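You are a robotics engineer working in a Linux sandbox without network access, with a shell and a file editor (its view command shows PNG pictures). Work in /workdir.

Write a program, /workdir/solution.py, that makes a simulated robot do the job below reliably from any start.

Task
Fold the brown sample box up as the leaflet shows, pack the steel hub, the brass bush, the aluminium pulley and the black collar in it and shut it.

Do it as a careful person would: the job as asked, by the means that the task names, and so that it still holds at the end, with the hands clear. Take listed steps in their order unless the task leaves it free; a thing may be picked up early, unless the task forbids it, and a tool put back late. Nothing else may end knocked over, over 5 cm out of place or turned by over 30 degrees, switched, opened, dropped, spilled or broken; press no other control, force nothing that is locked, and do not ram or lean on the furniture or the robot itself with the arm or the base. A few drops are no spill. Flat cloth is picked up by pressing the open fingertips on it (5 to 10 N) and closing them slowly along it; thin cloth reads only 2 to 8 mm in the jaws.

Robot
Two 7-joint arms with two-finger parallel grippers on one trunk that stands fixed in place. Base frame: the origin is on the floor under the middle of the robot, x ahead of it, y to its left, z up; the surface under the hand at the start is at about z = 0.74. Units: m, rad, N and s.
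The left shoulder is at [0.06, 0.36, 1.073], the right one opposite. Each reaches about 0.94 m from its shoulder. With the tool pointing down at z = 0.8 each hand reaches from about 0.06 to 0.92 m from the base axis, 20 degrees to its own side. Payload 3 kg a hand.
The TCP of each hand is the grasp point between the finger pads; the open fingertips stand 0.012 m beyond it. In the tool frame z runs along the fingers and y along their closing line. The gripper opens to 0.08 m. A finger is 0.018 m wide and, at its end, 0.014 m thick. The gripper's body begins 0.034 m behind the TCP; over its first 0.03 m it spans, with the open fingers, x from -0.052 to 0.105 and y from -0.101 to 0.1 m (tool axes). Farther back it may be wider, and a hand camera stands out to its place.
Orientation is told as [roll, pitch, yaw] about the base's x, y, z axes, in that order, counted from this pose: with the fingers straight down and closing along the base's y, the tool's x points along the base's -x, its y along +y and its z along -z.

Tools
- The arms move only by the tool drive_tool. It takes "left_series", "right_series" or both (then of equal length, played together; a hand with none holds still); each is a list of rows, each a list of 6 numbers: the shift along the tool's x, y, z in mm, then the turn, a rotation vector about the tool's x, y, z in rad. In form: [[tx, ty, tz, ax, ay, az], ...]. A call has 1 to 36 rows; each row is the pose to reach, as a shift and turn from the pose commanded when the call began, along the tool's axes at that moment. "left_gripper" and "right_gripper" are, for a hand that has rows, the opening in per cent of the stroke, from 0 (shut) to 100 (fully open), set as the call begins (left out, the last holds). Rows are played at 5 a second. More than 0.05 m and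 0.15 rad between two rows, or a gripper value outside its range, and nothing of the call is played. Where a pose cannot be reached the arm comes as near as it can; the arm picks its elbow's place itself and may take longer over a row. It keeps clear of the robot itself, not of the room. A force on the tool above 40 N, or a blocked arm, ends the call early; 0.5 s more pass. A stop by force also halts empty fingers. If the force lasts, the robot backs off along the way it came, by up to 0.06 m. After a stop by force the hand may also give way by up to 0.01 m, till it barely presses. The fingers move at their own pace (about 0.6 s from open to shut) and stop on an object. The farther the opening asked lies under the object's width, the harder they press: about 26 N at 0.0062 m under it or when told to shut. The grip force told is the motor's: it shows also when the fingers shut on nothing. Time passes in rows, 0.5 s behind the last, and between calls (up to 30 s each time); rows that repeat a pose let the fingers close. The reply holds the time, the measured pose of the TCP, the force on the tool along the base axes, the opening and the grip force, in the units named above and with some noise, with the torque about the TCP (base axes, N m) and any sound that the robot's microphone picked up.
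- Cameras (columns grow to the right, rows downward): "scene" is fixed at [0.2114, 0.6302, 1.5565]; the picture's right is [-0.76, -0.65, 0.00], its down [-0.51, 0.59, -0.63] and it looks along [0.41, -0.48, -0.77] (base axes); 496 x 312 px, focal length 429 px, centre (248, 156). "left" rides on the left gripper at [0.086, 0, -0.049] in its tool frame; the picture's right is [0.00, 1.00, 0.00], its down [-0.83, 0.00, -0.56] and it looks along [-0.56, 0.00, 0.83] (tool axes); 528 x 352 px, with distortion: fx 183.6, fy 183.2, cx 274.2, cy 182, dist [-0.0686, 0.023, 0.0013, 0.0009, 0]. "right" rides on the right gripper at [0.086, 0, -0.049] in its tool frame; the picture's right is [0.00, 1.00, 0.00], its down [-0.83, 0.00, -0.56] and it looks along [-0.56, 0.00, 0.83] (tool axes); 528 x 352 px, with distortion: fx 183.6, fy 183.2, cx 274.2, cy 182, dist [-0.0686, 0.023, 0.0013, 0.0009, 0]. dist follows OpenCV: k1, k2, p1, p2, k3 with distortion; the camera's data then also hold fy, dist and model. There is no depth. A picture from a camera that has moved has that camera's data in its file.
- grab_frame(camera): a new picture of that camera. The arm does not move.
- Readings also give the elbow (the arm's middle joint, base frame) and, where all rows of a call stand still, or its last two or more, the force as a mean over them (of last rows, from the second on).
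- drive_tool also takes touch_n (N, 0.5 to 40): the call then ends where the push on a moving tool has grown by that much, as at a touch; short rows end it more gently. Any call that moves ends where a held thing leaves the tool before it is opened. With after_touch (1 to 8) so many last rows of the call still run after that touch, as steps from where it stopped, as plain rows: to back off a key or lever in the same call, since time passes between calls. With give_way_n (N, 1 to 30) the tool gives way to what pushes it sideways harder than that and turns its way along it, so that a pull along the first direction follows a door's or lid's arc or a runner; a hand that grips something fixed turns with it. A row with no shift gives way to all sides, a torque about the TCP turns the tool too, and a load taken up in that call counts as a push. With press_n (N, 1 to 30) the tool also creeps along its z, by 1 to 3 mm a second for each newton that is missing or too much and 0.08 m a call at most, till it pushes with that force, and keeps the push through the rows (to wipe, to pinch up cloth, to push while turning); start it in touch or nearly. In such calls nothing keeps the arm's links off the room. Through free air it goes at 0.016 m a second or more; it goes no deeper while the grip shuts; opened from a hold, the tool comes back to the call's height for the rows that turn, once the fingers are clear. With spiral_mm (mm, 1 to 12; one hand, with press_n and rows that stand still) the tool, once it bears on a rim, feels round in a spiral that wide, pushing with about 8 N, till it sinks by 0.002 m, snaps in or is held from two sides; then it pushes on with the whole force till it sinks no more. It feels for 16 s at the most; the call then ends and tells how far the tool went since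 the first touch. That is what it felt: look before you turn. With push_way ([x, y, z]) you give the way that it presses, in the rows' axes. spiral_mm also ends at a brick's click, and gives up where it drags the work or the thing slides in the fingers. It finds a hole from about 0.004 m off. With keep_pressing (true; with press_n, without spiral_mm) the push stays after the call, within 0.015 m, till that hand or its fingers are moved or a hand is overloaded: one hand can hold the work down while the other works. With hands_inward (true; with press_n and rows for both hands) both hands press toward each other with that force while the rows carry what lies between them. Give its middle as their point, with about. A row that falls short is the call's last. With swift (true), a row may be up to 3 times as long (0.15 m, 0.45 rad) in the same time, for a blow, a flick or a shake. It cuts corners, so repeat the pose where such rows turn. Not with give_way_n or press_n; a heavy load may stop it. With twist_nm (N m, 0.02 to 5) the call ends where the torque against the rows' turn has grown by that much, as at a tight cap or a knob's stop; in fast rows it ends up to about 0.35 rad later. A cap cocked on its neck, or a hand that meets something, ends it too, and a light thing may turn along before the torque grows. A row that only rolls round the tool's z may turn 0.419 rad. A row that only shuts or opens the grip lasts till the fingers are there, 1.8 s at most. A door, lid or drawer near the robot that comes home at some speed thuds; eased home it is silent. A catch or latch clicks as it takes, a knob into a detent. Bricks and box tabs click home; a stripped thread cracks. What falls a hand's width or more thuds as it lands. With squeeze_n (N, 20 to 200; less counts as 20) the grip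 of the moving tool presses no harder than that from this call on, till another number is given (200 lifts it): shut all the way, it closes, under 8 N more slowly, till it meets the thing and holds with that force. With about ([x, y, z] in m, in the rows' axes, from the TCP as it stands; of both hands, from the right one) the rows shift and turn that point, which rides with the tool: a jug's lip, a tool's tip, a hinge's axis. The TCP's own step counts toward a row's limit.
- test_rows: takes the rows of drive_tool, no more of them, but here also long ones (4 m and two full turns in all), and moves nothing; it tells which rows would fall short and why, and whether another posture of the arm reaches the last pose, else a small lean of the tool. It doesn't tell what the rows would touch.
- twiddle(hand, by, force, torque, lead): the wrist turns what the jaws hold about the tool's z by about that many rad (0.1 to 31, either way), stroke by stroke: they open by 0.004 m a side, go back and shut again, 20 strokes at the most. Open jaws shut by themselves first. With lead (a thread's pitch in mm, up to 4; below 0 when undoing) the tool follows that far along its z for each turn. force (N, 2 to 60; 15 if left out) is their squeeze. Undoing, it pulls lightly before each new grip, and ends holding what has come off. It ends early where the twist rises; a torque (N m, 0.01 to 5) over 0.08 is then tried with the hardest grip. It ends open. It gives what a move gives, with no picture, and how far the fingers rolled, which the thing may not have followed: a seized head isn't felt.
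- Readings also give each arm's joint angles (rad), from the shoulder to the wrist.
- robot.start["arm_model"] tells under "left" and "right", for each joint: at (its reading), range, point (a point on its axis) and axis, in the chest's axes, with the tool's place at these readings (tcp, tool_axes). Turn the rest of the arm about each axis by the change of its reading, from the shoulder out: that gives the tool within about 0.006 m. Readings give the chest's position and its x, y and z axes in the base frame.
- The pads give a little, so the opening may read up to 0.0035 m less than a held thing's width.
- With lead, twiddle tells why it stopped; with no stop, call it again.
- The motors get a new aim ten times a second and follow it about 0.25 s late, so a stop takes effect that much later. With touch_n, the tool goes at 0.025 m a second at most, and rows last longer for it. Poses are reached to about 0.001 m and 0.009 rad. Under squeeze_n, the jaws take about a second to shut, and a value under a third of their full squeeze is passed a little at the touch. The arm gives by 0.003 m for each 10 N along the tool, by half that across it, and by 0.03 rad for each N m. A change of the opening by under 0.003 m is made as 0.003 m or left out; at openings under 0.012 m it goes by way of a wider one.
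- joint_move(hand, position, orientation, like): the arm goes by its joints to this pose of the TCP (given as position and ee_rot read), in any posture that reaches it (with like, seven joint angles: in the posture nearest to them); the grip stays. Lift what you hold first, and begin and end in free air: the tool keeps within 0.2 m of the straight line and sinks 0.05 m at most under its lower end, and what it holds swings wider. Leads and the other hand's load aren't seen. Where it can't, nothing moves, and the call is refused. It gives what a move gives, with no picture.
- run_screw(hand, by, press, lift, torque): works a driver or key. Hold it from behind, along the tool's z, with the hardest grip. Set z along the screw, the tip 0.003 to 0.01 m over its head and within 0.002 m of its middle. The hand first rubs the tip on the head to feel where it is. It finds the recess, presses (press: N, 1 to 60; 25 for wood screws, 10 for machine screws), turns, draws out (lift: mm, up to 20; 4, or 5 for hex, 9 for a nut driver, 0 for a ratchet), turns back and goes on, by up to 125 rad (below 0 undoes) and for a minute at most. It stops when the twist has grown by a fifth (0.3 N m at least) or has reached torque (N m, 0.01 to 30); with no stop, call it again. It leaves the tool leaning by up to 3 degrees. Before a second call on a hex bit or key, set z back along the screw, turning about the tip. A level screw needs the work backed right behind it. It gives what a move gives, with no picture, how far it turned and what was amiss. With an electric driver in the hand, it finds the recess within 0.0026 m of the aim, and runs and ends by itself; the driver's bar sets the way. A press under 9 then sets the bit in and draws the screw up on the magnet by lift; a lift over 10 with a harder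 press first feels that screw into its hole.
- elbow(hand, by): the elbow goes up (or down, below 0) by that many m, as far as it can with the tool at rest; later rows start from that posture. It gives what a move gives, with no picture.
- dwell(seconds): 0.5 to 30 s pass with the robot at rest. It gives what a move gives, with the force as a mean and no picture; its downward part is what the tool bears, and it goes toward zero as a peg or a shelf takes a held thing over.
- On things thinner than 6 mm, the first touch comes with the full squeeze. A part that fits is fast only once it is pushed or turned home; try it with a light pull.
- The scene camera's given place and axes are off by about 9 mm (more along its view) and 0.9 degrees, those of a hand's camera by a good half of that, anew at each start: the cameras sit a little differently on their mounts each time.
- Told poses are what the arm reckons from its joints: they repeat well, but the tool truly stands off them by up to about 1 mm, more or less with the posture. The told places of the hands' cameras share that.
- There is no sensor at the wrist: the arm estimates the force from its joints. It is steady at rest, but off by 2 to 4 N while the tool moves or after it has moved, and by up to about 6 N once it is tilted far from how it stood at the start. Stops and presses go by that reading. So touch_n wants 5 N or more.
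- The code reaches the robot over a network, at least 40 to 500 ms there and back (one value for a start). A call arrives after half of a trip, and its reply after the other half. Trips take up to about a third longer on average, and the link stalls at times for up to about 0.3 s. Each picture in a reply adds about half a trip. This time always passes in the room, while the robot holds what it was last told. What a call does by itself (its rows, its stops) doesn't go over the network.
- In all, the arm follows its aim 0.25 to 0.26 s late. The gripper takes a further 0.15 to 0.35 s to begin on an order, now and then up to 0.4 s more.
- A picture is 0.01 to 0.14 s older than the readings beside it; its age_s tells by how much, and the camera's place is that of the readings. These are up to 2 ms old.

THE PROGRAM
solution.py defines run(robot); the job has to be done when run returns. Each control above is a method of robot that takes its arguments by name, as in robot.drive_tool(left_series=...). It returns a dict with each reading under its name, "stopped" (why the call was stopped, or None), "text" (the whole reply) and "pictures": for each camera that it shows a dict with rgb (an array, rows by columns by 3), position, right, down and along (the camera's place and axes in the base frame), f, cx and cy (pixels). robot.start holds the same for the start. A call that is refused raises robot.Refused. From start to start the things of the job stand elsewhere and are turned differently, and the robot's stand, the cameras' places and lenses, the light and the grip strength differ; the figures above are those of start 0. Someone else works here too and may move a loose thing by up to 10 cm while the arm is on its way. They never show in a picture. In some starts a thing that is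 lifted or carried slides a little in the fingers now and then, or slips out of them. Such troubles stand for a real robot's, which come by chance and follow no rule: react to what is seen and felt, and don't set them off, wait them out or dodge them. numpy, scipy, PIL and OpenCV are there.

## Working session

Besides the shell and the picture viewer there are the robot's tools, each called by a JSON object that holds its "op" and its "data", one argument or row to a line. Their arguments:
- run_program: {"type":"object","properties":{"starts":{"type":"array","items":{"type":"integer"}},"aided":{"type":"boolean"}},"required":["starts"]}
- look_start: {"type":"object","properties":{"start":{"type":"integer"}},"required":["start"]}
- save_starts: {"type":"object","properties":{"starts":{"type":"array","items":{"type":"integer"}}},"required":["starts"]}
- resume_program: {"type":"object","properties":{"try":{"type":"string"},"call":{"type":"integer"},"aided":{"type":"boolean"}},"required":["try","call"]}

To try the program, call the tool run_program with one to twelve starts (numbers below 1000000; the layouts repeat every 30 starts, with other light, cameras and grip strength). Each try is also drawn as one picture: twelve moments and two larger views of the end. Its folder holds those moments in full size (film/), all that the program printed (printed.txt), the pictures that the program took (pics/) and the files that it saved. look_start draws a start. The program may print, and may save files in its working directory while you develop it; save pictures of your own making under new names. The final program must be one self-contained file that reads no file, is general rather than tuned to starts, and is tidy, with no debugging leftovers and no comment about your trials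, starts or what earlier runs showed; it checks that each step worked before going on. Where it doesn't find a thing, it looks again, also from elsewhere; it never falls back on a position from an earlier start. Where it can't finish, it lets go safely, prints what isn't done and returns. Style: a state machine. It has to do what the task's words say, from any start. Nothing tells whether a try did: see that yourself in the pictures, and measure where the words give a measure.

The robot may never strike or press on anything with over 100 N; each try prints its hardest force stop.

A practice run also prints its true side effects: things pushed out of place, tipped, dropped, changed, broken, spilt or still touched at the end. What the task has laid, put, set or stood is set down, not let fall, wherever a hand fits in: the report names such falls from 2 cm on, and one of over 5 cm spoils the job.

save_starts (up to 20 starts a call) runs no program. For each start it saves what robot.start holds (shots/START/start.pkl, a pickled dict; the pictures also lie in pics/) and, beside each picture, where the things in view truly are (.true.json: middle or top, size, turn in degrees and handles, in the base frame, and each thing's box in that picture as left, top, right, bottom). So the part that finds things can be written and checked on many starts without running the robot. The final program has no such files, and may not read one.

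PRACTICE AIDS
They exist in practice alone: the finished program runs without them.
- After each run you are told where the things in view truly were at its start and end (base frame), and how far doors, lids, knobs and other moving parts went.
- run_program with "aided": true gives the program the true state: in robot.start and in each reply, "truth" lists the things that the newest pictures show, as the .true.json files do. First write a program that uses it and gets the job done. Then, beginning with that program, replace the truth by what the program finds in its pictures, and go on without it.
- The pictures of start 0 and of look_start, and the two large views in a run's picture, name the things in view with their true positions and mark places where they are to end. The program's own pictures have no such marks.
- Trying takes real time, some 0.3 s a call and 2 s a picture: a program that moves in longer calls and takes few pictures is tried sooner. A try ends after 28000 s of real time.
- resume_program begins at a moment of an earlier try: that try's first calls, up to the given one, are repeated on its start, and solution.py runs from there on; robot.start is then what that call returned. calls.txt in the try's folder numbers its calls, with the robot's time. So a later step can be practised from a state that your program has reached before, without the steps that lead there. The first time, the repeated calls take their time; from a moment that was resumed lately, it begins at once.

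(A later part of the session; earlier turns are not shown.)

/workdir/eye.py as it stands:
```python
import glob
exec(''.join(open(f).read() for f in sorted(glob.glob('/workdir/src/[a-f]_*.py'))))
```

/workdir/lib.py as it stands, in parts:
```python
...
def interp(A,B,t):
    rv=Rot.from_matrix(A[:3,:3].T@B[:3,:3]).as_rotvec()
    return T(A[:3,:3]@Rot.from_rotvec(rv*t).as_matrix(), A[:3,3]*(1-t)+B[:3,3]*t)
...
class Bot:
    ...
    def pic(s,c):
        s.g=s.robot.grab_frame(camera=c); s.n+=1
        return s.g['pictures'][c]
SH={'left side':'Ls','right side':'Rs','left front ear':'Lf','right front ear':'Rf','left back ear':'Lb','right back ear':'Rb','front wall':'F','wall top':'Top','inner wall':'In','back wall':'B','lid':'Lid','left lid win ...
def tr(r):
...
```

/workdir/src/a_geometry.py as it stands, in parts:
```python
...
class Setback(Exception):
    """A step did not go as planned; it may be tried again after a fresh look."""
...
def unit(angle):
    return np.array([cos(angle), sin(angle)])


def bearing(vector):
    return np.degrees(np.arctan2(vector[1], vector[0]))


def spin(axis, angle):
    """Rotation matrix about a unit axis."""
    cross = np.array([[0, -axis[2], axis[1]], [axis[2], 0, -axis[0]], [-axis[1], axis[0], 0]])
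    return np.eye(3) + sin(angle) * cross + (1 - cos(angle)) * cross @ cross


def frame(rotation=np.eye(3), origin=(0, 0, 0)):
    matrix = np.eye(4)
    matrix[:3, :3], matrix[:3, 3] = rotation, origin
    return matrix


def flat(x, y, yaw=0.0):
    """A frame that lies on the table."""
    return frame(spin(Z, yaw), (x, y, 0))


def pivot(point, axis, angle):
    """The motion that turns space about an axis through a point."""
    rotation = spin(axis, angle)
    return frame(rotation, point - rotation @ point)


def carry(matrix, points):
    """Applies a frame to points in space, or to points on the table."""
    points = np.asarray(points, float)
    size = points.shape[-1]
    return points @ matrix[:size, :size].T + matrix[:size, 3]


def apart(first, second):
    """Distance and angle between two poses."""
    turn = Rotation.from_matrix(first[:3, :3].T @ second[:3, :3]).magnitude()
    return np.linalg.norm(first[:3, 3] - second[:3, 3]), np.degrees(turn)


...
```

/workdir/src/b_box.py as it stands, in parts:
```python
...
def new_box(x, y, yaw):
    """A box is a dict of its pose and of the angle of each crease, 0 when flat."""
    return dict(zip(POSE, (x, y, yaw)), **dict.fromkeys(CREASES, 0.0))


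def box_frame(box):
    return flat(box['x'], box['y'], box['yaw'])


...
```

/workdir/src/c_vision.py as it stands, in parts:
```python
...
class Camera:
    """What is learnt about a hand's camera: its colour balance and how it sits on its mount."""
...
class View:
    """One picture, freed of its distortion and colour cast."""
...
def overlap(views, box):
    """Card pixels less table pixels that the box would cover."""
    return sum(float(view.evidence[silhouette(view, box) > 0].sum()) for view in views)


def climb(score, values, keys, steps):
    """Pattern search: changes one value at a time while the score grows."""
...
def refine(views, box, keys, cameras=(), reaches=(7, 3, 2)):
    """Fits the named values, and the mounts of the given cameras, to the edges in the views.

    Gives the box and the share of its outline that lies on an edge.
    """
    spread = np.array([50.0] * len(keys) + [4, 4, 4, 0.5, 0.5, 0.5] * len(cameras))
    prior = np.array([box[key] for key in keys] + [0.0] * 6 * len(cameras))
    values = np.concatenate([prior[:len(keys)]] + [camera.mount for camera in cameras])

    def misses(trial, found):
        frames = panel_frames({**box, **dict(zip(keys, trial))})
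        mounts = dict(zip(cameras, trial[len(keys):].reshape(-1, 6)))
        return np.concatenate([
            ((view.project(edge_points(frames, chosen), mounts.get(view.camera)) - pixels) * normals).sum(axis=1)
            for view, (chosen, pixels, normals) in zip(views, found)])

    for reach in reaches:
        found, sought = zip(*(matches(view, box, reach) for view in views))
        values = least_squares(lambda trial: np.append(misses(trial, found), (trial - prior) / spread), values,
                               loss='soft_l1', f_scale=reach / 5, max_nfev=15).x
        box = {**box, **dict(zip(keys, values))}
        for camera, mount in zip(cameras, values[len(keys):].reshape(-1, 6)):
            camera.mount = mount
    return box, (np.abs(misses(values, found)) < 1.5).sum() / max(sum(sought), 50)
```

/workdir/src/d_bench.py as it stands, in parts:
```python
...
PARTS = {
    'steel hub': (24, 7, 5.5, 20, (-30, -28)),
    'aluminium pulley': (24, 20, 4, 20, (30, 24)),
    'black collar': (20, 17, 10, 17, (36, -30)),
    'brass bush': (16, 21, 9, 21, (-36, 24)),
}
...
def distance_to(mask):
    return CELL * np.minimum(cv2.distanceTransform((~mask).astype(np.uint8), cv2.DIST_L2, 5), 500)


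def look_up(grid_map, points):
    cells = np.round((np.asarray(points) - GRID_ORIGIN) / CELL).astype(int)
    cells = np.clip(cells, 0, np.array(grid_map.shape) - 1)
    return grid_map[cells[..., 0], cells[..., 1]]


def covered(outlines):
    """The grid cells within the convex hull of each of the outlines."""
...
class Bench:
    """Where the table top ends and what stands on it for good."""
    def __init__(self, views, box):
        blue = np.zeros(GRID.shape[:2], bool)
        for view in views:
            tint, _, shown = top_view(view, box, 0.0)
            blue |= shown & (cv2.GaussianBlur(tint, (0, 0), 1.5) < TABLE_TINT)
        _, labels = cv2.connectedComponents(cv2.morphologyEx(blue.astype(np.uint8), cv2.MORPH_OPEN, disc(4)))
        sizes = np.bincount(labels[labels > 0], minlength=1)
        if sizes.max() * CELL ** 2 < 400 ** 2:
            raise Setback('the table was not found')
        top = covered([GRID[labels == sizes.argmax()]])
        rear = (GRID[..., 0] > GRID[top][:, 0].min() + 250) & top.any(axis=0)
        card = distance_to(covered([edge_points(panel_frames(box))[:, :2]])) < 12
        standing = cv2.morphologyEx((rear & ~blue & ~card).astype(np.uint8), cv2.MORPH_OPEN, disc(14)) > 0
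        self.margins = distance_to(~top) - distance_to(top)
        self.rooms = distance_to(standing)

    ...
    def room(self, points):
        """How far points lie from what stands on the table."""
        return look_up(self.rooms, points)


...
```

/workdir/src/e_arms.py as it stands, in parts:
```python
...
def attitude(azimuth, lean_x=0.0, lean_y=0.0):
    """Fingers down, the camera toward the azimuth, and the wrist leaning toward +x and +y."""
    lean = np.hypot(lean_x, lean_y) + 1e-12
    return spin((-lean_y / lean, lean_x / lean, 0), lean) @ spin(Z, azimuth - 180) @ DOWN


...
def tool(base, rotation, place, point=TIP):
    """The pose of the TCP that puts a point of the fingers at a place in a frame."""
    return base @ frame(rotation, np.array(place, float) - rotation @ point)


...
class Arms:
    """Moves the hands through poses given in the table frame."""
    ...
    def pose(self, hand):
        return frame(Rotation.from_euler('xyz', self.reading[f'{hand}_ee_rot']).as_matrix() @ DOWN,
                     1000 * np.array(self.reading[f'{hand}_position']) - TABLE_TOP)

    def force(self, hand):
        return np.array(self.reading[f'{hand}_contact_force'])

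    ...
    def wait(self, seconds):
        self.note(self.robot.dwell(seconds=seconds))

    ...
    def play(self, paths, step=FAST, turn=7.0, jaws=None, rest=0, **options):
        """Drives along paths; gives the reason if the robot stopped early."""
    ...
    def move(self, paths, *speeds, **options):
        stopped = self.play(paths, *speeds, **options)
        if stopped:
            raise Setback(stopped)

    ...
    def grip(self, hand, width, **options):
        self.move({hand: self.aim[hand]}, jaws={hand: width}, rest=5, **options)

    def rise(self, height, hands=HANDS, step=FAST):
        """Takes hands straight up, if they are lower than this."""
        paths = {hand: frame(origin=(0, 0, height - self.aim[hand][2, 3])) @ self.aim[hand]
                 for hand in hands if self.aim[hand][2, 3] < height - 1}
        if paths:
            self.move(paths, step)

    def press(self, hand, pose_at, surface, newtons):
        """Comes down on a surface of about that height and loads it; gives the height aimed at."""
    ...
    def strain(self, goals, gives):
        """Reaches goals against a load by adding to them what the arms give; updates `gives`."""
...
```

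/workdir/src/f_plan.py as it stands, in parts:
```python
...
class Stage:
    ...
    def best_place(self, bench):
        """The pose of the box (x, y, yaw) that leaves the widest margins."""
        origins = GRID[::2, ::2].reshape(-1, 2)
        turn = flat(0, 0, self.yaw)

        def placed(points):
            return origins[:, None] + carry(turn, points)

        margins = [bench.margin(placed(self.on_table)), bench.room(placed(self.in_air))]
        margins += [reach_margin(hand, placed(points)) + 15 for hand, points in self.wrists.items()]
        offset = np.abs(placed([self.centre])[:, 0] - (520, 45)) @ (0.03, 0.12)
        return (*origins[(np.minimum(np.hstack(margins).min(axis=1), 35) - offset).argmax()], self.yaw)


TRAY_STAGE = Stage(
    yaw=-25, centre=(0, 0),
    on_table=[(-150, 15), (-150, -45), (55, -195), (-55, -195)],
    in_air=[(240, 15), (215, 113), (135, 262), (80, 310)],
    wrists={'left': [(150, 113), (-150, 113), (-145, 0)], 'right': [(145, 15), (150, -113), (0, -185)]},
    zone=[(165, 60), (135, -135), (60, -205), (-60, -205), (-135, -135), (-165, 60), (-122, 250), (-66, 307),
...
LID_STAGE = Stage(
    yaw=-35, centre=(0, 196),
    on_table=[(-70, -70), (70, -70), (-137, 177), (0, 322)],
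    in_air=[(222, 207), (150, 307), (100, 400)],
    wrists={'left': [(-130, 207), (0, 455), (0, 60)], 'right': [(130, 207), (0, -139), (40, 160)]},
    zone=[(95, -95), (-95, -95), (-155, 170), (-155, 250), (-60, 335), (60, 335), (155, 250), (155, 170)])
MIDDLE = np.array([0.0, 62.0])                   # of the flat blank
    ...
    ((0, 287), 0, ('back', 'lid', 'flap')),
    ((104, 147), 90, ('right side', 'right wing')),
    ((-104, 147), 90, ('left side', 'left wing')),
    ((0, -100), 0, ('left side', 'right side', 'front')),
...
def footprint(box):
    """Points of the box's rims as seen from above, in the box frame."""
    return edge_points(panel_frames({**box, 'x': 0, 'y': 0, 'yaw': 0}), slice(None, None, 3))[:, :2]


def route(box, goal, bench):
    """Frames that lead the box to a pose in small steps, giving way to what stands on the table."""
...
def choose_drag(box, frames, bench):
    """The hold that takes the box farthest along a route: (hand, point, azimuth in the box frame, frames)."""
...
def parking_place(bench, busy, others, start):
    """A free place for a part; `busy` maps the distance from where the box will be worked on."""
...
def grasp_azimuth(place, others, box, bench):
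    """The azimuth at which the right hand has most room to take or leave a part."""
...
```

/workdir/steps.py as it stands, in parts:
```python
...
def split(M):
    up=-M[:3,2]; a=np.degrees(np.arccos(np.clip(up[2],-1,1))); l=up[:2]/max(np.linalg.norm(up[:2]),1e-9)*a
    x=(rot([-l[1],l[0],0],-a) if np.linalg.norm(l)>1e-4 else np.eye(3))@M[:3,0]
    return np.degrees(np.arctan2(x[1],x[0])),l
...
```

View /workdir/v/plan.png

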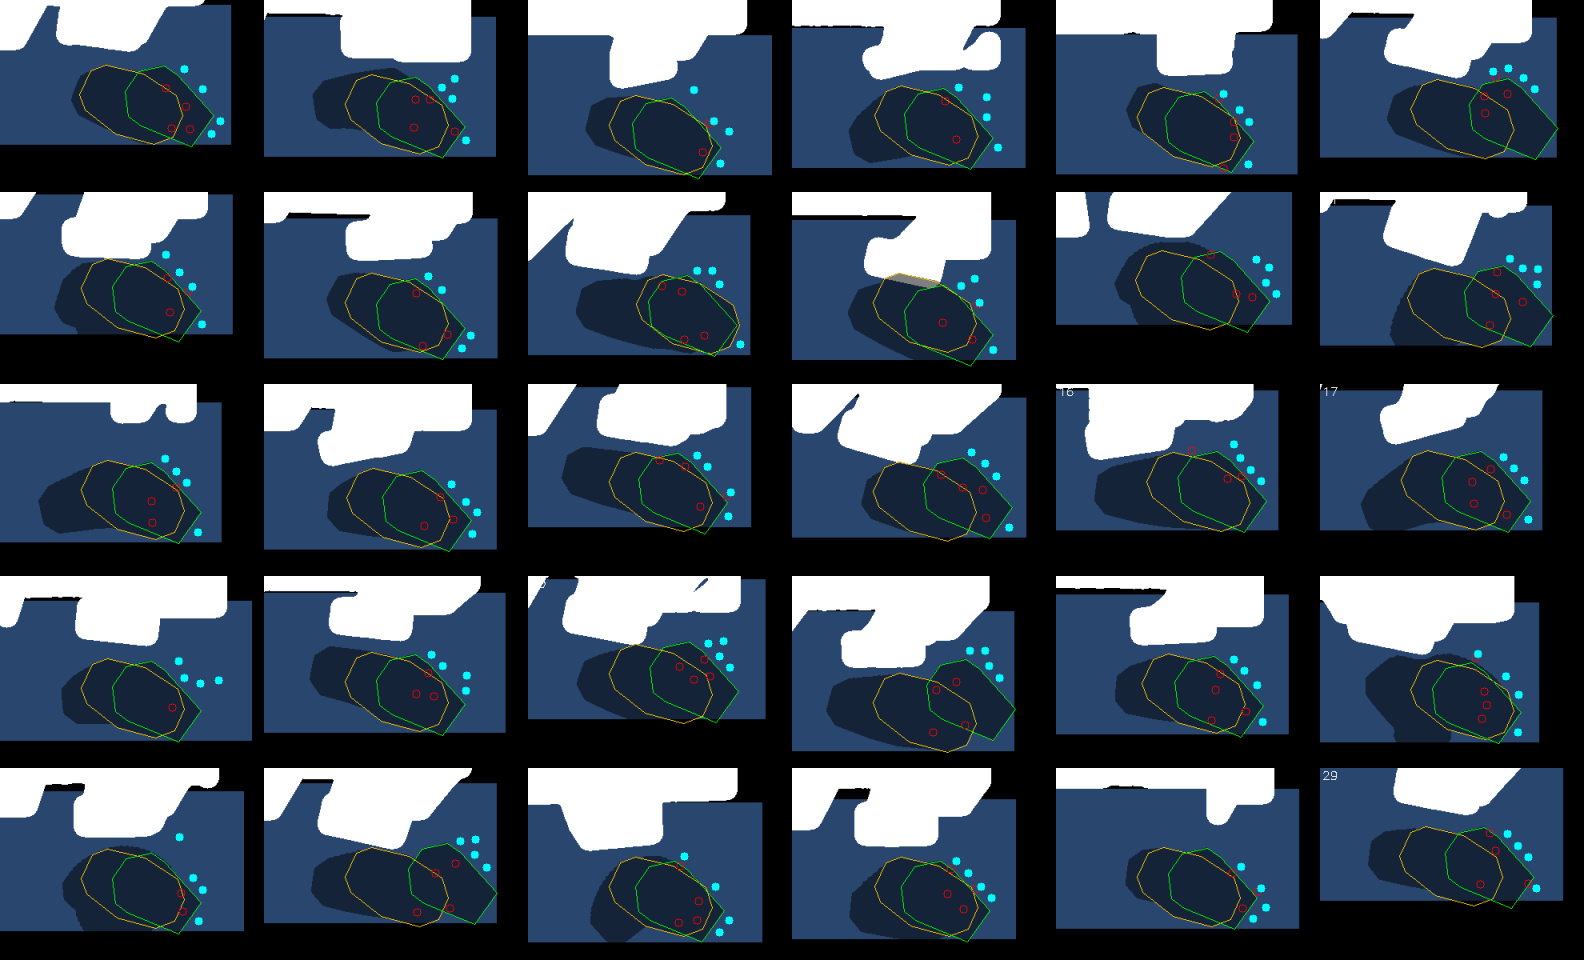

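```bash
cd /workdir/src && python3 - <<'E'
s=open('d_bench.py').read()
s=s.replace("self.rooms = distance_to(standing)","self.rooms = distance_to(standing) - distance_to(~standing)")
open('d_bench.py','w').write(s)
s=open('f_plan.py').read()
s=s.replace("@ (0.03, 0.12)","@ (0.04, 0.15)").replace("min(axis=1), 35)","min(axis=1), 22)")
open('f_plan.py','w').write(s)
s=open('c_vision.py').read()
s=s.replace("np.append(misses(trial, found), (trial - prior) / spread)","np.append(misses(trial, found), 2 * (trial - prior) / spread)")
s+='''def find_blank(views):
    """The flat blank, wherever it lies."""
    def score(box):
        return overlap(views, box)

    guesses = [climb(score, new_box(520, y, yaw), POSE, (40, 20)) for y in (50, 300) for yaw in range(0, 360, 60)]
    box, _ = climb(score, max(guesses, key=lambda guess: guess[1])[0], POSE, (10, 5, 2.5))
    return box


def locate(views, box, creases=()):
    """The box near where it last was, with the angles of the named creases measured anew."""
    def score(trial):
        return overlap(views, trial)

    for _ in range(2):
        box, _ = climb(score, box, POSE, (16, 8, 4, 2))
        for name in creases:
            box = max(({**box, name: angle} for angle in range(0, 121, 6)), key=score)
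    return refine(views, box, POSE + tuple(creases))


'''
open('c_vision.py','w').write(s)
E
cat > g_folds.py <<'E'
# ---------------------------------------------------------------- folding

class Folder:
    """The hand motions that fold the card. `base` is always the box frame.

    A crease springs back by about two fifths, so it is bent far beyond its place and held there.
    """

    SETTING_TIME = 10

    def __init__(self, arms):
        self.arms = arms
        self.level = dict.fromkeys(HANDS, 0.6)   # the height at which each hand last felt the table

    def hold_down(self, hand, base, place, azimuth, lean=0.0, newtons=22, width=56):
        """Keeps the card from sliding, with two fingertips that hover over it."""
        def pose_at(height):
            return self.holder(base, place, azimuth, lean, height)

        self.arms.fly({hand: pose_at(30)}, jaws={hand: width})
        self.arms.press(hand, pose_at, CARD + self.level[hand], newtons)

    @staticmethod
    def holder(base, place, azimuth, lean, height):
        return tool(base, attitude(azimuth, *lean * unit(azimuth)), (*place, height), CAMERA_EDGE if lean else TIP)

    @staticmethod
    def fingers(edge, span, first, second, lean):
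        """Puts the backs of the two fingertips at (outward, height) from a crease, leaning outward."""
        (x1, z1), (x2, z2) = first, second
        rotation = spin(Z, np.degrees((x2 - x1) / span)) @ spin(X, np.degrees((z1 - z2) / span)) @ attitude(0, lean)
        return tool(edge, rotation, ((x1 + x2) / 2, 0, (z1 + z2) / 2 + 0.31 * max(lean, 0)), BACK_EDGE)

    def feel_edge(self, hand, edge, length, width, newtons, lead):
        """Slides the first finger along the table against the card's edge; gives how far in it aims."""
        arms, span = self.arms, width + 20

        def slide(x):
            arms.move({hand: self.fingers(edge, span, (x, level - 0.7), (x + lead, level + 0.8), -2)}, CREEP)

        def hover(height):
            return self.fingers(edge, span, (length + 5, height), (length + 5 + lead, height), -2)

        arms.fly({hand: hover(30)}, jaws={hand: width})
        arms.move({hand: hover(self.level[hand] + 3.5)}, WARY)
        arms.move({hand: hover(self.level[hand] - 2.5)}, CREEP)
        level = self.level[hand] = carry(arms.pose(hand), BACK_EDGE)[2]
        slide(length + 5)
        x = length - 1
        for _ in range(7):
            slide(x)
            lacking = newtons - edge[:3, 0] @ arms.force(hand)
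            if lacking < 1:
                return x
            x -= min(2, lacking / 1.5)
        raise Setback('the edge of the card was not felt')

    def lift_edge(self, hand, edge, length, width=32):
        """Raises a flat panel: the fingers take turns to rub its edge upward, then swing it up."""
        lead = 5
        x = self.feel_edge(hand, edge, length, width, 12, lead)
        low, high = self.level[hand] + 1.5, self.level[hand] + 5

        def at(first, second, lean):
            return self.fingers(edge, width + 20, first, second, lean)

        def first_lifts(x, lean):
            return [at((x, high), (x + lead, low), lean), at((x, high), (x, low), lean),
                    at((x + lead, high), (x, low), lean)]

        def swung(angle):
            dx, dz = length * (unit(angle) - (cos(12), 10 / length))
            return at((x + lead + dx, high + dz), (x + dx, low + dz), 5)

        second_lifts = [at((x + lead, low), (x, high), 5), at((x, low), (x, high), 5),
                        at((x, low), (x + lead, high), 5)]
        self.arms.move({hand: first_lifts(x, -2) + second_lifts + first_lifts(x - 0.7, 5)}, CREEP, 0.85)
        self.arms.move({hand: [swung(angle) for angle in np.linspace(np.degrees(10 / length), 50, 12)]}, 1.5)
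        self.arms.move({hand: [at((length + 12, z), (length + 12, z), 0) for z in (15, 70)]}, BRISK)

    def lift_panel(self, worker, edge, length, base, held_at, azimuth, lean):
        """One hand holds the card down while the other raises a panel."""
        holder = OTHER[worker]
        self.arms.fly({holder: self.holder(base, held_at, azimuth, lean, 100),
                       worker: tool(edge, attitude(0), (length + 15, 0, 100))})
        self.hold_down(holder, base, held_at, azimuth, lean)
        self.lift_edge(worker, edge, length)
        self.arms.rise(100, step=BRISK)

    def crease(self, edges, length, start, top, width):
        """Bends raised panels from `start` to `top` degrees; `edges` holds a crease's frame for each hand."""
        def poses(*places):
            return {hand: [tool(edge, attitude(0, lean), (x, 0, z), BACK_EDGE) for x, z, lean in places]
                    for hand, edge in edges.items()}

        def on_edge(angle, squeeze):
            return length * cos(angle) + 1.5 * sin(angle) - squeeze, max(4, length * sin(angle) - 10), 0

        def on_face(angle):
            radius, over = 8 + 0.515 * length, max(angle - 90, 0)
            return (radius * cos(angle) + 1.5 * sin(angle) - 2,
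                    1.5 + radius * sin(angle) - 1.5 * cos(angle) - over / 30, min(over / 2, 20))

        start = min(start, 55)
        outside = on_edge(start - 5, -8)
        self.arms.fly({hand: path[0] for hand, path in poses((outside[0], 80, 0)).items()},
                      jaws=dict.fromkeys(edges, width))
        self.arms.move(poses(outside, on_edge(start, -3)), WARY)
        self.arms.move(poses(*(on_edge(angle, 4) for angle in np.linspace(start, 60, 6))), 1.0)
        self.arms.move(poses(*map(on_face, np.linspace(80, top, 7))), SLOW)
        self.arms.wait(self.SETTING_TIME)
        self.arms.move(poses(*map(on_face, np.linspace(top, 80, 6)), (length - 10, 32, 0), (length - 5, 90, 0)), WARY)

    def turn_ears(self, base, end, ears, top):
        """Swings the ears at the front (end -1) or back (end 1) inward; `ears` holds (sign, angle of its side)."""
        worker = 'right' if end < 0 else 'left'
        held_at = (0, 160 if end < 0 else -115)

        def pushing(sign, side, angle, height=11.0, gap=0.0):
            along, outward = unit(angle + 90) * (sign, end), unit(angle) * (sign, end)
            lean = np.interp(angle, (40, 90), (14, 2))
            crease = np.array([sign * (HALF_X + 9.5 * cos(side) / sin(side)), end * EAR_Y])
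            return tool(base, attitude(bearing(outward), *lean * outward),
                        (*(crease + 40 * along + (1.5 + gap) * outward), height + 0.16 * lean), BACK_EDGE)

        self.arms.fly({OTHER[worker]: self.holder(base, held_at, -90 * end, 0, 100),
                       worker: pushing(*ears[0], 0, 90, 12)}, jaws={worker: 0})
        self.hold_down(OTHER[worker], base, held_at, -90 * end, newtons=16, width=STROKE)
        for ear in ears:
            self.arms.fly({worker: pushing(*ear, 0, 70, 12)})
            self.arms.move({worker: pushing(*ear, 0, gap=12)}, WARY)
            self.arms.move({worker: [pushing(*ear, angle) for angle in np.linspace(0, top, 34)]}, 4.0)
            self.arms.wait(self.SETTING_TIME)
            self.arms.move({worker: [pushing(*ear, angle) for angle in np.linspace(top, 70, 10)]
                            + [pushing(*ear, 70, 70)]}, BRISK)
        self.arms.rise(100, step=BRISK)

    @staticmethod
    def on_inner_wall(front, top, inner, along):
        """A point on the outer face of the inner wall, as (distance before the box's middle, height)."""
        slope = front + top + inner
        return ((HALF_Y, CARD / 2) + WALL * unit(front) + WALL_TOP * unit(front + top)
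                + along * unit(slope) + CARD / 2 * unit(slope - 90))

    def raise_front(self, base):
        """Lifts the front wall by the edge of the inner wall and creases it upright."""
        arms, edge, length = self.arms, base @ flat(0, 0, -90), 179.5

        def on_edge(angle):
            x, z = self.on_inner_wall(angle, 0.46 * angle, 0.46 * angle, INNER) + (squeeze, 0)
            z, lead = self.level['right'] - 0.7 + max(0, z - 4), 4 * max(0, 1 - angle / 25)
            return self.fingers(edge, 100, (x + lead, z + lead), (x, z), -2)

        def on_face(front, top, along, lean):
            point = self.on_inner_wall(front, top, top, along)
            return self.fingers(edge, 100, point, point - (0, 0.62 * lean), lean) if False else tool(
                edge, attitude(0, lean), (point[0], 0, point[1]), BACK_EDGE)

        arms.fly({'left': self.holder(base, (0, 160), 90, 0, 100), 'right': tool(edge, attitude(0), (195, 0, 100))})
        self.hold_down('left', base, (0, 160), 90, newtons=18, width=STROKE)
        x = self.feel_edge('right', edge, length, STROKE, 8, 4)
        squeeze, low = x - length, self.level['right'] - 0.7
        arms.move({'right': [self.fingers(edge, 100, (x + first, low + 4), (x + second, low), -2)
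                             for first, second in ((0, 4), (0, 0), (4, 0))]}, CREEP)
        arms.move({'right': [on_edge(angle) for angle in np.linspace(1.5, 32, 16)]}, 3.0)
        rising = [on_face(*place) for place in ((45, 20, 32, 0), (58, 21, 32, 3), (70, 22, 33, 8), (80, 23, 33, 12),
                                                (90, 25, 34, 15))]
        arms.move({'right': rising + [on_face(91, 36, 34, 15)]}, 3.0)
        arms.wait(self.SETTING_TIME + 2)
        arms.move({'right': rising[::-1] + [on_face(35, 10, 33, 0), tool(edge, attitude(0), (180, 0, 110))]}, 10.0)
        arms.rise(100, step=BRISK)

    @staticmethod
    def over_front(base, inner_finger, height, width):
        """The right hand across the front wall, its inner finger that far before the box's middle."""
        return tool(base, attitude(0, -4), (0, -inner_finger - width / 2, height))

    def roll_front(self, base, box):
        """Rolls the inner wall over the ears with one finger and clamps it against the front wall."""
        arms = self.arms

        def pushing(front, top, inner, back=0.0, up=0.0):
            slope = front + top + inner
            x, z = self.on_inner_wall(front, top, inner, 36)
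            return self.over_front(base, x + 7 + 7 * sin(slope) * abs(sin(slope)) + back,
                                   z + 7 * abs(sin(slope) * cos(slope)) + up, 48)

        rest = box['front'] - 5, box['top'], box['inner']
        arms.fly({'left': self.holder(base, (0, 160), 90, 0, 100), 'right': pushing(*rest, back=20, up=55)},
                 jaws={'right': 48})
        self.hold_down('left', base, (0, 160), 90, newtons=18, width=STROKE)
        arms.move({'right': pushing(*rest, back=15)}, WARY)
        arms.move({'right': [pushing(*angles) for angles in (rest, (62, 40, 3), (75, 50, 8), (88, 58, 12))]}, 4.0)
        arms.move({'right': [pushing(90, 65, 13), pushing(90, 75, 15), self.over_front(base, 40, 45, 48),
                             self.over_front(base, 40, 38, 48)]}, SLOW)
        arms.move({'right': self.over_front(base, 42, 38, 36)}, SLOW, jaws={'right': 36}, rest=2)
        arms.move({'right': self.over_front(base, 42, 22, 36)}, SLOW)
        for width in (28, 20, 14, 10):
            arms.move({'right': self.over_front(base, 78.3 - width, 20, width)}, SLOW, jaws={'right': width}, rest=2)

    def press_front(self, base):
        """With the jaws round the double wall, the palm presses its tabs into their slots."""
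        self.arms.press('right', lambda height: self.over_front(base, 68.3, height, 10), self.level['right'] + 7, 24)
        self.arms.move({'right': self.over_front(base, 53.3, 14, 40)}, SLOW, jaws={'right': 40}, rest=2)
        self.arms.rise(100, step=BRISK)

    @staticmethod
    def on_lid(back, lid, along, off=CARD / 2):
        """A point outside the lid, as (y, height)."""
        return (HALF_Y, CARD / 2) + WALL * unit(back) + along * unit(back + lid) + off * unit(back + lid - 90)

    def raise_back(self, base):
        """Tips the tray to get a finger under the lid, and creases the back wall upright."""
        arms = self.arms

        def under(y, height):
            return tool(base, attitude(-90, 0, 40), (0, y, height), CAMERA_EDGE)

        def lifting(*angles):
            return [under(*self.on_lid(back, lid, 126)) for back, lid in angles]

        pinch = tool(base, attitude(0), (0, -73.3, 12))
        tipped = base @ pivot(np.array([0, -78.0, 0]), X, 10) @ np.linalg.inv(base) @ frame(origin=(0, 0, 1)) @ pinch
        arms.fly({'right': frame(origin=(0, 0, 65)) @ pinch, 'left': under(320, 90)}, jaws={'right': 40, 'left': 0})
        arms.move({'right': pinch, 'left': under(312, 30)}, WARY)
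        arms.grip('right', 0, squeeze_n=40)
        if not 6 < arms.width('right') < 13:
            raise Setback('the front wall was not gripped')
        arms.move({'right': tipped}, turn=1.2)
        arms.move({'left': [under(290, 17), under(254, 17)]}, WARY)
        arms.move({'right': pinch, 'left': under(254, 19)}, turn=1.2)
        arms.move({'left': lifting((3, 5), (10, 9), (20, 12), (35, 13), (50, 13), (65, 13), (80, 12), (90, 12))}, 8.0)
        arms.wait(self.SETTING_TIME)
        arms.move({'left': lifting((75, 5), (60, 0), (45, 0), (28, 0)) + [under(320, 110)]}, 15.0)
        arms.grip('right', 10)
        self.press_front(base)

    def shut_lid(self, base, box):
        """Swings the lid over with the left hand and tucks its flap in with the right."""
        arms, width = self.arms, 60

        def fork(back, lid, along, gap=0.0):
            """The forward finger of the left hand on the lid."""
            rotation, normal = attitude(180, 0, 40), np.array([0, *unit(back + lid - 90)])
            place = (0, *self.on_lid(back, lid, along)) + normal * (gap + 7 * abs(normal @ rotation[:, 1]))
            return tool(base, rotation, place, (0, -width / 2 - 7, 12))

        def astride(lid):
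            """One finger of the left hand behind the back wall and the other on the lid."""
            behind = np.array([HALF_Y + 1.7, 38])
            front = min((self.on_lid(90, lid, along) for along in np.arange(30, 70, 0.1)),
                        key=lambda point: abs(np.linalg.norm(point - behind) - width))
            return tool(base, attitude(180, 0, 180 - bearing(front - behind) % 360), (0, *(front + behind) / 2))

        def finger(y, height, point=BACK_EDGE):
            return tool(base, attitude(-90, 0, -18), (0, y, height), point)

        def on_flap(lid, flap, off=CARD / 2):
            slope = 90 + lid + flap
            return finger(*(self.on_lid(90, lid, LID, 0) + 25 * unit(slope) + off * unit(slope - 90)))

        rest = box['back'] - 5
        arms.fly({'right': finger(-74, 80, CAMERA_EDGE), 'left': fork(rest, 0, 200, 60)},
                 jaws={'right': 56, 'left': width})
        arms.press('right', lambda height: finger(-74, height, CAMERA_EDGE), 52, 18)
        arms.fly({'left': fork(rest, 0, 126, 15)})
        swing = [(back, min(12, 3 + (back - rest) / 2), 126) for back in np.linspace(rest + 2, 80, 4)]
        arms.move({'left': [fork(*place) for place in swing + [(90, 14, 124), (90, 32, 115)]]}, WARY)
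        arms.move({'right': [finger(-74, 57, CAMERA_EDGE), finger(-150, 70, CAMERA_EDGE)]}, WARY)
        arms.move({'right': finger(-130, 110)}, jaws={'right': 0})
        arms.move({'left': [fork(90, 42, 100), fork(90, 52, 80), fork(90, 59, 66)]}, 3.0)
        gives = dict.fromkeys(HANDS, np.zeros(3))
        arms.strain({'left': astride(60)}, gives)
        arms.move({'right': on_flap(60, box['flap'], 16)}, 10.0)
        arms.move({'right': on_flap(60, box['flap'])}, SLOW)
        for lid, flap in ((61, 80), (63, 95), (67, 102), (72, 103), (77, 103)):
            arms.strain({'left': astride(lid), 'right': on_flap(lid, flap)}, gives)
        arms.move({'right': finger(-95, 62)}, SLOW)
        arms.move({'right': finger(-150, 90)}, BRISK)
        for lid in (83, 88):
            arms.strain({'left': astride(lid)}, gives)
        arms.wait(self.SETTING_TIME)
        arms.move({'left': tool(base, attitude(180, 0, 12), (0, 60, 75))}, SLOW)
        arms.rise(120)

    def level_lid(self, base):
        """Presses the front of the shut lid down until it is flush with the walls."""
        def above(height):
            return tool(base, attitude(-90), (0, -40, height))

        self.arms.fly({'right': above(110)}, jaws={'right': STROKE})
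        self.arms.move({'right': above(70)}, WARY)
        self.arms.move({'right': above(self.level['right'] + WALL + CARD - 1)}, 1.0)
        self.arms.wait(self.SETTING_TIME)
        self.arms.move({'right': above(65)}, 1.0)
        self.arms.rise(120)


E
python3 - <<'E'
s=open('g_folds.py').read()
old=s[s.index("            point = self.on_inner_wall(front, top, top, along)"):s.index("        arms.fly({'left': self.holder(base, (0, 160), 90, 0, 100), 'right': tool(edge")]
s=s.replace(old,"""            x, z = self.on_inner_wall(front, top, top, along)
            return tool(edge, attitude(0, lean), (x, 0, z), BACK_EDGE)

""")
open('g_folds.py','w').write(s)
E
cat > h_job.py <<'E'
# ---------------------------------------------------------------- the job

class Job:
    """A state machine. Each state is a method that checks its own work and gives the next state."""

    TRIES = 5
    SURVEY_PLACES = {'left': (410, 260, 450), 'right': (410, -200, 450)}
    STEPS = {
        'survey': 'finding the blank',
        'lay_blank': 'laying the blank ready',
        'fold_sides': 'folding the sides up',
        'fold_ears': 'turning the ears in',
        'fold_front': 'folding the front wall up',
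        'lock_front': 'locking the inner wall',
        'fold_wings': 'folding the wings',
        'fold_flap': 'folding the flap',
        'fold_back': 'folding the back wall up',
        'pack': 'packing the parts',
        'shut': 'shutting the lid',
    }

    def __init__(self, robot):
        self.robot = robot
        self.arms = Arms(robot)
        self.folder = Folder(self.arms)
        self.cameras = {hand: Camera() for hand in HANDS}
        self.box = self.bench = None
        self.places = {}         # the pose of the box for each stage
        self.packed = set()

    def run(self, state='survey'):
        setbacks = dict.fromkeys(self.STEPS, 0)
        while state:
            try:
                state = getattr(self, state)()
            except Setback as setback:
                print(f'Setback while {self.STEPS[state]}: {setback}')
                setbacks[state] += 1
                self.withdraw()
                if setbacks[state] >= self.TRIES:
                    undone = list(self.STEPS.values())[list(self.STEPS).index(state):]
                    print('Not done:', ', '.join(undone))
                    return
        print('The box is folded, packed and shut.')

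    def withdraw(self):
        """Lets go and backs both hands out along their fingers, then up and apart."""
        arms = self.arms
        for hand in HANDS:
            if arms.width(hand) > 2:
                arms.play({hand: arms.aim[hand]}, jaws={hand: min(arms.width(hand) + 12, STROKE)}, rest=3)
        for hand in HANDS:
            if arms.aim[hand][2, 3] < 200:
                arms.play({hand: arms.aim[hand] @ frame(origin=(0, 0, -70))}, 8.0)
        arms.play({hand: frame(origin=(0, side * 70, 60)) @ arms.aim[hand]
                   for hand, side in zip(HANDS, (1, -1))}, 20.0)

    # ---- looking

    @property
    def base(self):
        return box_frame(self.box)

    def view(self, hand):
        return View(self.cameras[hand], self.robot.grab_frame(camera=hand)['pictures'][hand])

    def views_from(self, poses):
        self.arms.fly(poses, jaws=dict.fromkeys(poses, STROKE))
        return [self.view(hand) for hand in poses]

    def views_from_above(self):
        self.arms.rise(160)
        return self.views_from({hand: tool(TABLE, attitude(180), place) for hand, place in self.SURVEY_PLACES.items()})

    def look_from_above(self, *creases):
        views = self.views_from_above()
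        self.box, fit = locate(views, self.box, creases)
        if fit < 0.2:
            raise Setback('the box was not seen')
        return views

    def look(self, *creases):
        """Measures the box's pose and the named creases from before and behind it."""
        behind = (0, 260, 170) if self.box['back'] < 20 else (0, 340, 220)
        views = self.views_from({'left': tool(self.base, attitude(90), behind),
                                 'right': tool(self.base, attitude(-90), (0, -120, 170))})
        self.box, fit = locate(views, self.box, creases)
        if fit < 0.5:
            self.look_from_above(*creases)

    def calibrate(self):
        """Finds how the cameras sit on the hands, from views of the flat blank from all round."""
        views = self.views_from_above()
        for hand in HANDS:
            home = self.arms.aim[hand]
            side = 1 if hand == 'left' else -1
            for azimuth, shift, height in ((180, (0, -110), 220), (180, (0, 110), 170), (180 - 90 * side, (0, 0), 200),
                                           (180 - 170 * side, (0, 0), 240)):
                place = carry(self.base, MIDDLE) + (shift[0], side * shift[1]) + 30 * unit(azimuth)
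                place[1] = side * max(side * place[1], -90)
                while (self.bench.room(carry(flat(*place, azimuth), HAND_OUTLINE)).min() < 10
                       or np.linalg.norm(place - SHOULDER[hand]) > 700) and place[0] > 380:
                    place[0] -= 10
                views += self.views_from({hand: tool(TABLE, attitude(azimuth), (*place, height))})
            self.arms.fly({hand: home})
        self.box, _ = locate(views[:2], self.box)
        self.box, fit = refine(views, self.box, POSE, list(self.cameras.values()), (10, 6, 3, 2))
        if fit < 0.6:
            raise Setback('the views of the blank do not agree')

    # ---- moving things about

    def take(self, place, others):
        """Picks up the part that lies near a place with the right hand; gives its name."""
        arms, level = self.arms, self.folder.level['right']
        for _ in range(4):
            azimuth = grasp_azimuth(place, others, self.box, self.bench)
            found = fit_part(*self.views_from({'right': tool(TABLE, attitude(azimuth), (*place, 90))}), place, 36)
            if found is None:
                raise Setback('the part is not where it was seen')
            (name, centre), place, moved = found, found[1], np.linalg.norm(found[1] - place)
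            if moved < 8:
                break
        diameter = 2 * PARTS[name][0]

        def above(height):
            return tool(TABLE, attitude(azimuth), (*centre, height))

        arms.move({'right': above(60)}, jaws={'right': diameter + 18})
        arms.move({'right': above(level + 3.5)}, WARY)
        arms.grip('right', 0, squeeze_n=40)
        arms.move({'right': above(16)}, 3.0)
        if abs(arms.width('right') + 1.5 - diameter) > 4:
            raise Setback(f'the {name} was not gripped')
        return name

    def put(self, name, pose_at, floor):
        """Sets the held part down on a floor of that height."""
        arms, height = self.arms, floor + self.folder.level['right'] + 3
        arms.move({'right': pose_at(height + 12)}, WARY)
        arms.move({'right': pose_at(height)}, 0.8)
        arms.grip('right', 2 * PARTS[name][0] + 5)
        arms.move({'right': pose_at(height + 25)}, WARY)
        arms.rise(110, ['right'])

    def clear_table(self, frames):
        """Parks the parts that lie where the box will be dragged or worked on."""
        busy = distance_to(covered([carry(flat(*pose), stage.zone) for stage, pose in self.places.items()]
                                   + [carry(pose, footprint(self.box)) for pose in frames[1:]]))
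        for _ in range(4):
            parts = spot_parts(self.look_from_above(), self.box, self.bench)
            in_the_way = [number for number, place in enumerate(parts) if look_up(busy, place) < 28]
            if not in_the_way:
                return
            for number in sorted(in_the_way, key=lambda number: parts[number][1]):
                others = parts[:number] + parts[number + 1:]
                goal = parking_place(self.bench, busy, others, parts[number])
                name = self.take(parts[number], others)
                rotation = attitude(grasp_azimuth(goal, others, self.box, self.bench))
                height = 35 if self.box['front'] < 20 else 70
                self.arms.rise(height + 12, ['right'], BRISK)
                self.arms.fly({'right': tool(TABLE, rotation, (*goal, height))})
                self.put(name, lambda z: tool(TABLE, rotation, (*goal, z)), 0.0)
                parts[number] = goal
        raise Setback('a part keeps lying in the way')

    def drag(self, frames):
        hand, point, azimuth, frames = choose_drag(self.box, frames, self.bench)

        def on_card(pose, height):
            return tool(pose, attitude(azimuth), (*point, height))

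        self.arms.fly({hand: on_card(frames[0], 110)}, jaws={hand: STROKE})
        self.arms.move({hand: on_card(frames[0], 55)}, BRISK)
        height = self.arms.press(hand, lambda z: on_card(frames[0], z), CARD + self.folder.level[hand], 19)
        self.arms.play({hand: [on_card(pose, height) for pose in frames]}, 2.5, 1.5)
        self.arms.rise(60, [hand], WARY)
        reached = self.arms.aim[hand] @ np.linalg.inv(on_card(TABLE, 48))
        self.box.update(x=reached[0, 3], y=reached[1, 3], yaw=bearing(reached[:, 0]))

    def is_laid(self, stage, shift, turn):
        distance, angle = apart(self.base @ flat(*stage.centre), flat(*self.places[stage]) @ flat(*stage.centre))
        return distance < shift and angle < turn

    def lay(self, stage):
        """Drags the box to its place for a stage."""
        for _ in range(10):
            if self.is_laid(stage, 10, 3):
                return
            self.clear_table(route(self.box, self.places[stage], self.bench))
            self.drag(route(self.box, self.places[stage], self.bench))
            self.look_from_above()
        raise Setback('the box would not slide to its place')

    def get_ready(self, stage, *creases):
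        """Looks at the box, and brings it back if it has left its place."""
        self.look(*creases)
        if not self.is_laid(stage, 25, 7):
            self.lay(stage)
            self.look(*creases)

    def pair(self, name, offset, y):
        """For each hand the frame of its crease of a pair, with x across the panel."""
        return {hand: self.base @ flat(sign * offset, y, 90 - 90 * sign) for hand, sign in zip(HANDS, (-1, 1))}

    def require(self, creases, least, most=180):
        for name in creases:
            if not least <= self.box[name] <= most:
                raise Setback(f'the {name} stands at {self.box[name]:.0f} degrees')

    # ---- the states

    def survey(self):
        views = self.views_from_above()
        self.box = find_blank(views)
        self.bench = Bench(views, self.box)
        self.calibrate()
        self.bench = Bench(views, self.box)
        self.places = {stage: stage.best_place(self.bench) for stage in (TRAY_STAGE, LID_STAGE)}
        return 'lay_blank'

    def lay_blank(self):
        self.look_from_above()
        self.lay(TRAY_STAGE)
        self.calibrate()
        return 'fold_sides'

    def fold_sides(self):
        sides = ('left side', 'right side')
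        self.get_ready(TRAY_STAGE, *sides)
        for hand, sign in zip(HANDS, (-1, 1)):
            if self.box[f'{hand} side'] < 12:
                edge = self.base @ flat(sign * HALF_X, sign * 15, 90 - 90 * sign)
                self.folder.lift_panel(hand, edge, SIDE, self.base, (-sign * 30, sign * 30), sign * 90, 17)
                self.look(*sides)
        self.require(sides, 12)
        self.folder.crease(self.pair('side', HALF_X, 0), SIDE, min(self.box[name] for name in sides), 140, 70)
        self.look(*sides)
        self.require(sides, 72, 100)
        return 'fold_ears'

    def fold_ears(self):
        for end, word in ((-1, 'front'), (1, 'back')):
            names = [f'{hand} {word} ear' for hand in HANDS]
            self.get_ready(TRAY_STAGE, *names)
            ears = [(sign, self.box[f'{hand} side']) for hand, sign in (('right', 1), ('left', -1))
                    if self.box[f'{hand} {word} ear'] < 70]
            if ears:
                self.folder.turn_ears(self.base, end, ears, 142)
                self.look(*names)
                self.require(names, 70)
        return 'fold_front'

    def fold_front(self):
        self.get_ready(TRAY_STAGE, 'front', 'top', 'inner')
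        if self.box['front'] < 30:
            self.folder.raise_front(self.base)
        return 'lock_front'

    def lock_front(self):
        self.get_ready(TRAY_STAGE, 'front', 'top', 'inner')
        if self.box['front'] < 30:
            raise Setback('the front wall did not rise')
        self.folder.roll_front(self.base, self.box)
        self.folder.press_front(self.base)
        self.box.update({'front': 90, 'top': 85, 'inner': 95, 'left side': 89, 'right side': 89,
                         'left front ear': 90, 'right front ear': 90})
        self.look('front')
        self.require(['front'], 84)
        return 'fold_wings'

    def fold_wings(self):
        wings = ('left wing', 'right wing')
        self.get_ready(LID_STAGE, *wings)
        for hand, sign in zip(HANDS, (-1, 1)):
            if self.box[f'{hand} wing'] < 12:
                edge = self.pair('wing', WING_X, 207)[hand]
                self.folder.lift_panel(hand, edge, WING, self.base, (-sign * 42, 212), sign * 90, 15)
                self.look(*wings)
        self.require(wings, 12)
        self.folder.crease(self.pair('wing', WING_X, 207), WING, min(self.box[name] for name in wings), 153, 32)
        self.look(*wings)
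        self.require(wings, 85, 110)
        return 'fold_flap'

    def fold_flap(self):
        self.get_ready(LID_STAGE, 'flap')
        if self.box['flap'] < 12:
            self.folder.lift_panel('left', self.base @ flat(0, FLAP_Y, 90), FLAP, self.base, (0, 170), -90, 0)
            self.look('flap')
            self.require(['flap'], 12)
        self.arms.fly({'right': self.folder.holder(self.base, (0, 170), -90, 0, 100)})
        self.folder.hold_down('right', self.base, (0, 170), -90)
        self.folder.crease({'left': self.base @ flat(0, FLAP_Y, 90)}, FLAP, self.box['flap'], 97, 56)
        self.arms.rise(100, step=BRISK)
        self.look('flap')
        self.require(['flap'], 45, 75)
        return 'fold_back'

    def fold_back(self):
        self.get_ready(LID_STAGE, 'back')
        if self.box['back'] < 25:
            self.folder.raise_back(self.base)
            self.box['back'] = 43
            self.look('back', 'lid')
            self.require(['back'], 25)
        return 'pack'

    def pack(self):
        while len(self.packed) < len(PARTS):
            parts = spot_parts(self.look_from_above(), self.box, self.bench)
            if not parts:
                raise Setback('a part was not found')
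            self.look()
            self.arms.fly({'left': tool(TABLE, attitude(180), self.SURVEY_PLACES['left'])})
            while parts:
                name = self.take(parts.pop(), parts)

                def in_box(height):
                    return tool(self.base, attitude(-90), (*PARTS[name][4], height))

                self.arms.rise(80, ['right'], BRISK)
                self.arms.fly({'right': in_box(68)})
                self.put(name, in_box, CARD)
                self.packed.add(name)
        return 'shut'

    def shut(self):
        self.look('back', 'lid')
        self.folder.shut_lid(self.base, self.box)
        self.box.update(back=88, lid=90, flap=88)
        self.look('lid')
        self.require(['lid'], 80)
        self.folder.level_lid(self.base)
        self.look('lid')
        self.require(['lid'], 85)
        return None


def run(robot):
    Job(robot).run()
E
cd .. && cat > dev.py <<'E'


# ================================================================ dev
import pickle, os, sys, time, traceback
np.set_printoptions(precision=1, suppress=True, linewidth=220)
TN={'left side':'left side','right side':'right side','left front ear':'left front ear','right front ear':'right front ear','left back ear':'left back ear','right back ear':'right back ear','front wall':'front','wall top':'top','inner wall':'inner','back wall':'back','lid':'lid','left lid wing':'left wing','right lid wing':'right wing','lid flap':'flap'}
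SN=dict(zip(TN.values(),'Ls Rs Lf Rf Lb Rb F Top In B Lid Lw Rw Fl'.split()))
PIV={'left side':(-86.5,0),'right side':(86.5,0),'back':(0,76.6),'front':(0,-76.6)}
class Spy:
    def __init__(s,robot):
        s.r=robot; s.start=robot.start; s.Refused=robot.Refused; s.n=0; s.true=new_box(0,0,0); s.parts={}; s.pics=[]; s.clock=0; s.trace=[]; s.eat(robot.start)
    def eat(s,r):
        s.clock=r.get('clock',s.clock)
        th={t['name'].replace('brown sample box','').strip():t for t in r.get('truth',[])}
        for k,t in th.items():
            if k in TN: s.true[TN[k]]=t['now']
            if k in PARTS: s.parts[k]=np.array(t['centre'])*1000-TABLE_TOP
        if '' in th:
            A=[(0,0)]; B=[th['']['centre'][:2]]
            for k,t in th.items():
                if k in TN and TN[k] in PIV and 'pivot' in t: A.append(PIV[TN[k]]); B.append(t['pivot'][:2])
            if abs(s.true['back'])<1 and abs(s.true['lid'])<1:
                for k,p in (('lid',(0,124.7)),('lid flap',(0,267.7))):
                    if k in th and 'pivot' in th[k]: A.append(p); B.append(th[k]['pivot'][:2])
            A=np.array(A,float); B=np.array(B)*1000; a=(A-A.mean(0))@[1,1j]; c=(B-B.mean(0))@[1,1j]
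            y=np.degrees(np.angle((a.conj()*c).sum()+3000*np.exp(1j*np.radians(th['']['yaw'])))); o=B.mean(0)-carry(flat(0,0,y),A.mean(0))
            s.true.update(x=o[0],y=o[1],yaw=y)
        return r
    def call(s,name,kw):
        r=s.eat(getattr(s.r,name)(**kw)); s.n+=1
        if name=='grab_frame': s.pics.append((kw['camera'],r['pictures'][kw['camera']]))
        else:
            fr=[f for f in traceback.extract_stack() if f.name not in('call','drive_tool','dwell','play','move','<module>')][-2:]
            o=f"{s.n} t{s.clock:.0f} {'/'.join(f.name+':'+str(f.lineno) for f in fr)}"
            inv=np.linalg.inv(box_frame(s.true))
            for h in HANDS:
                P=inv@frame(Rotation.from_euler('xyz',r[h+'_ee_rot']).as_matrix()@DOWN,1000*np.array(r[h+'_position'])-TABLE_TOP)
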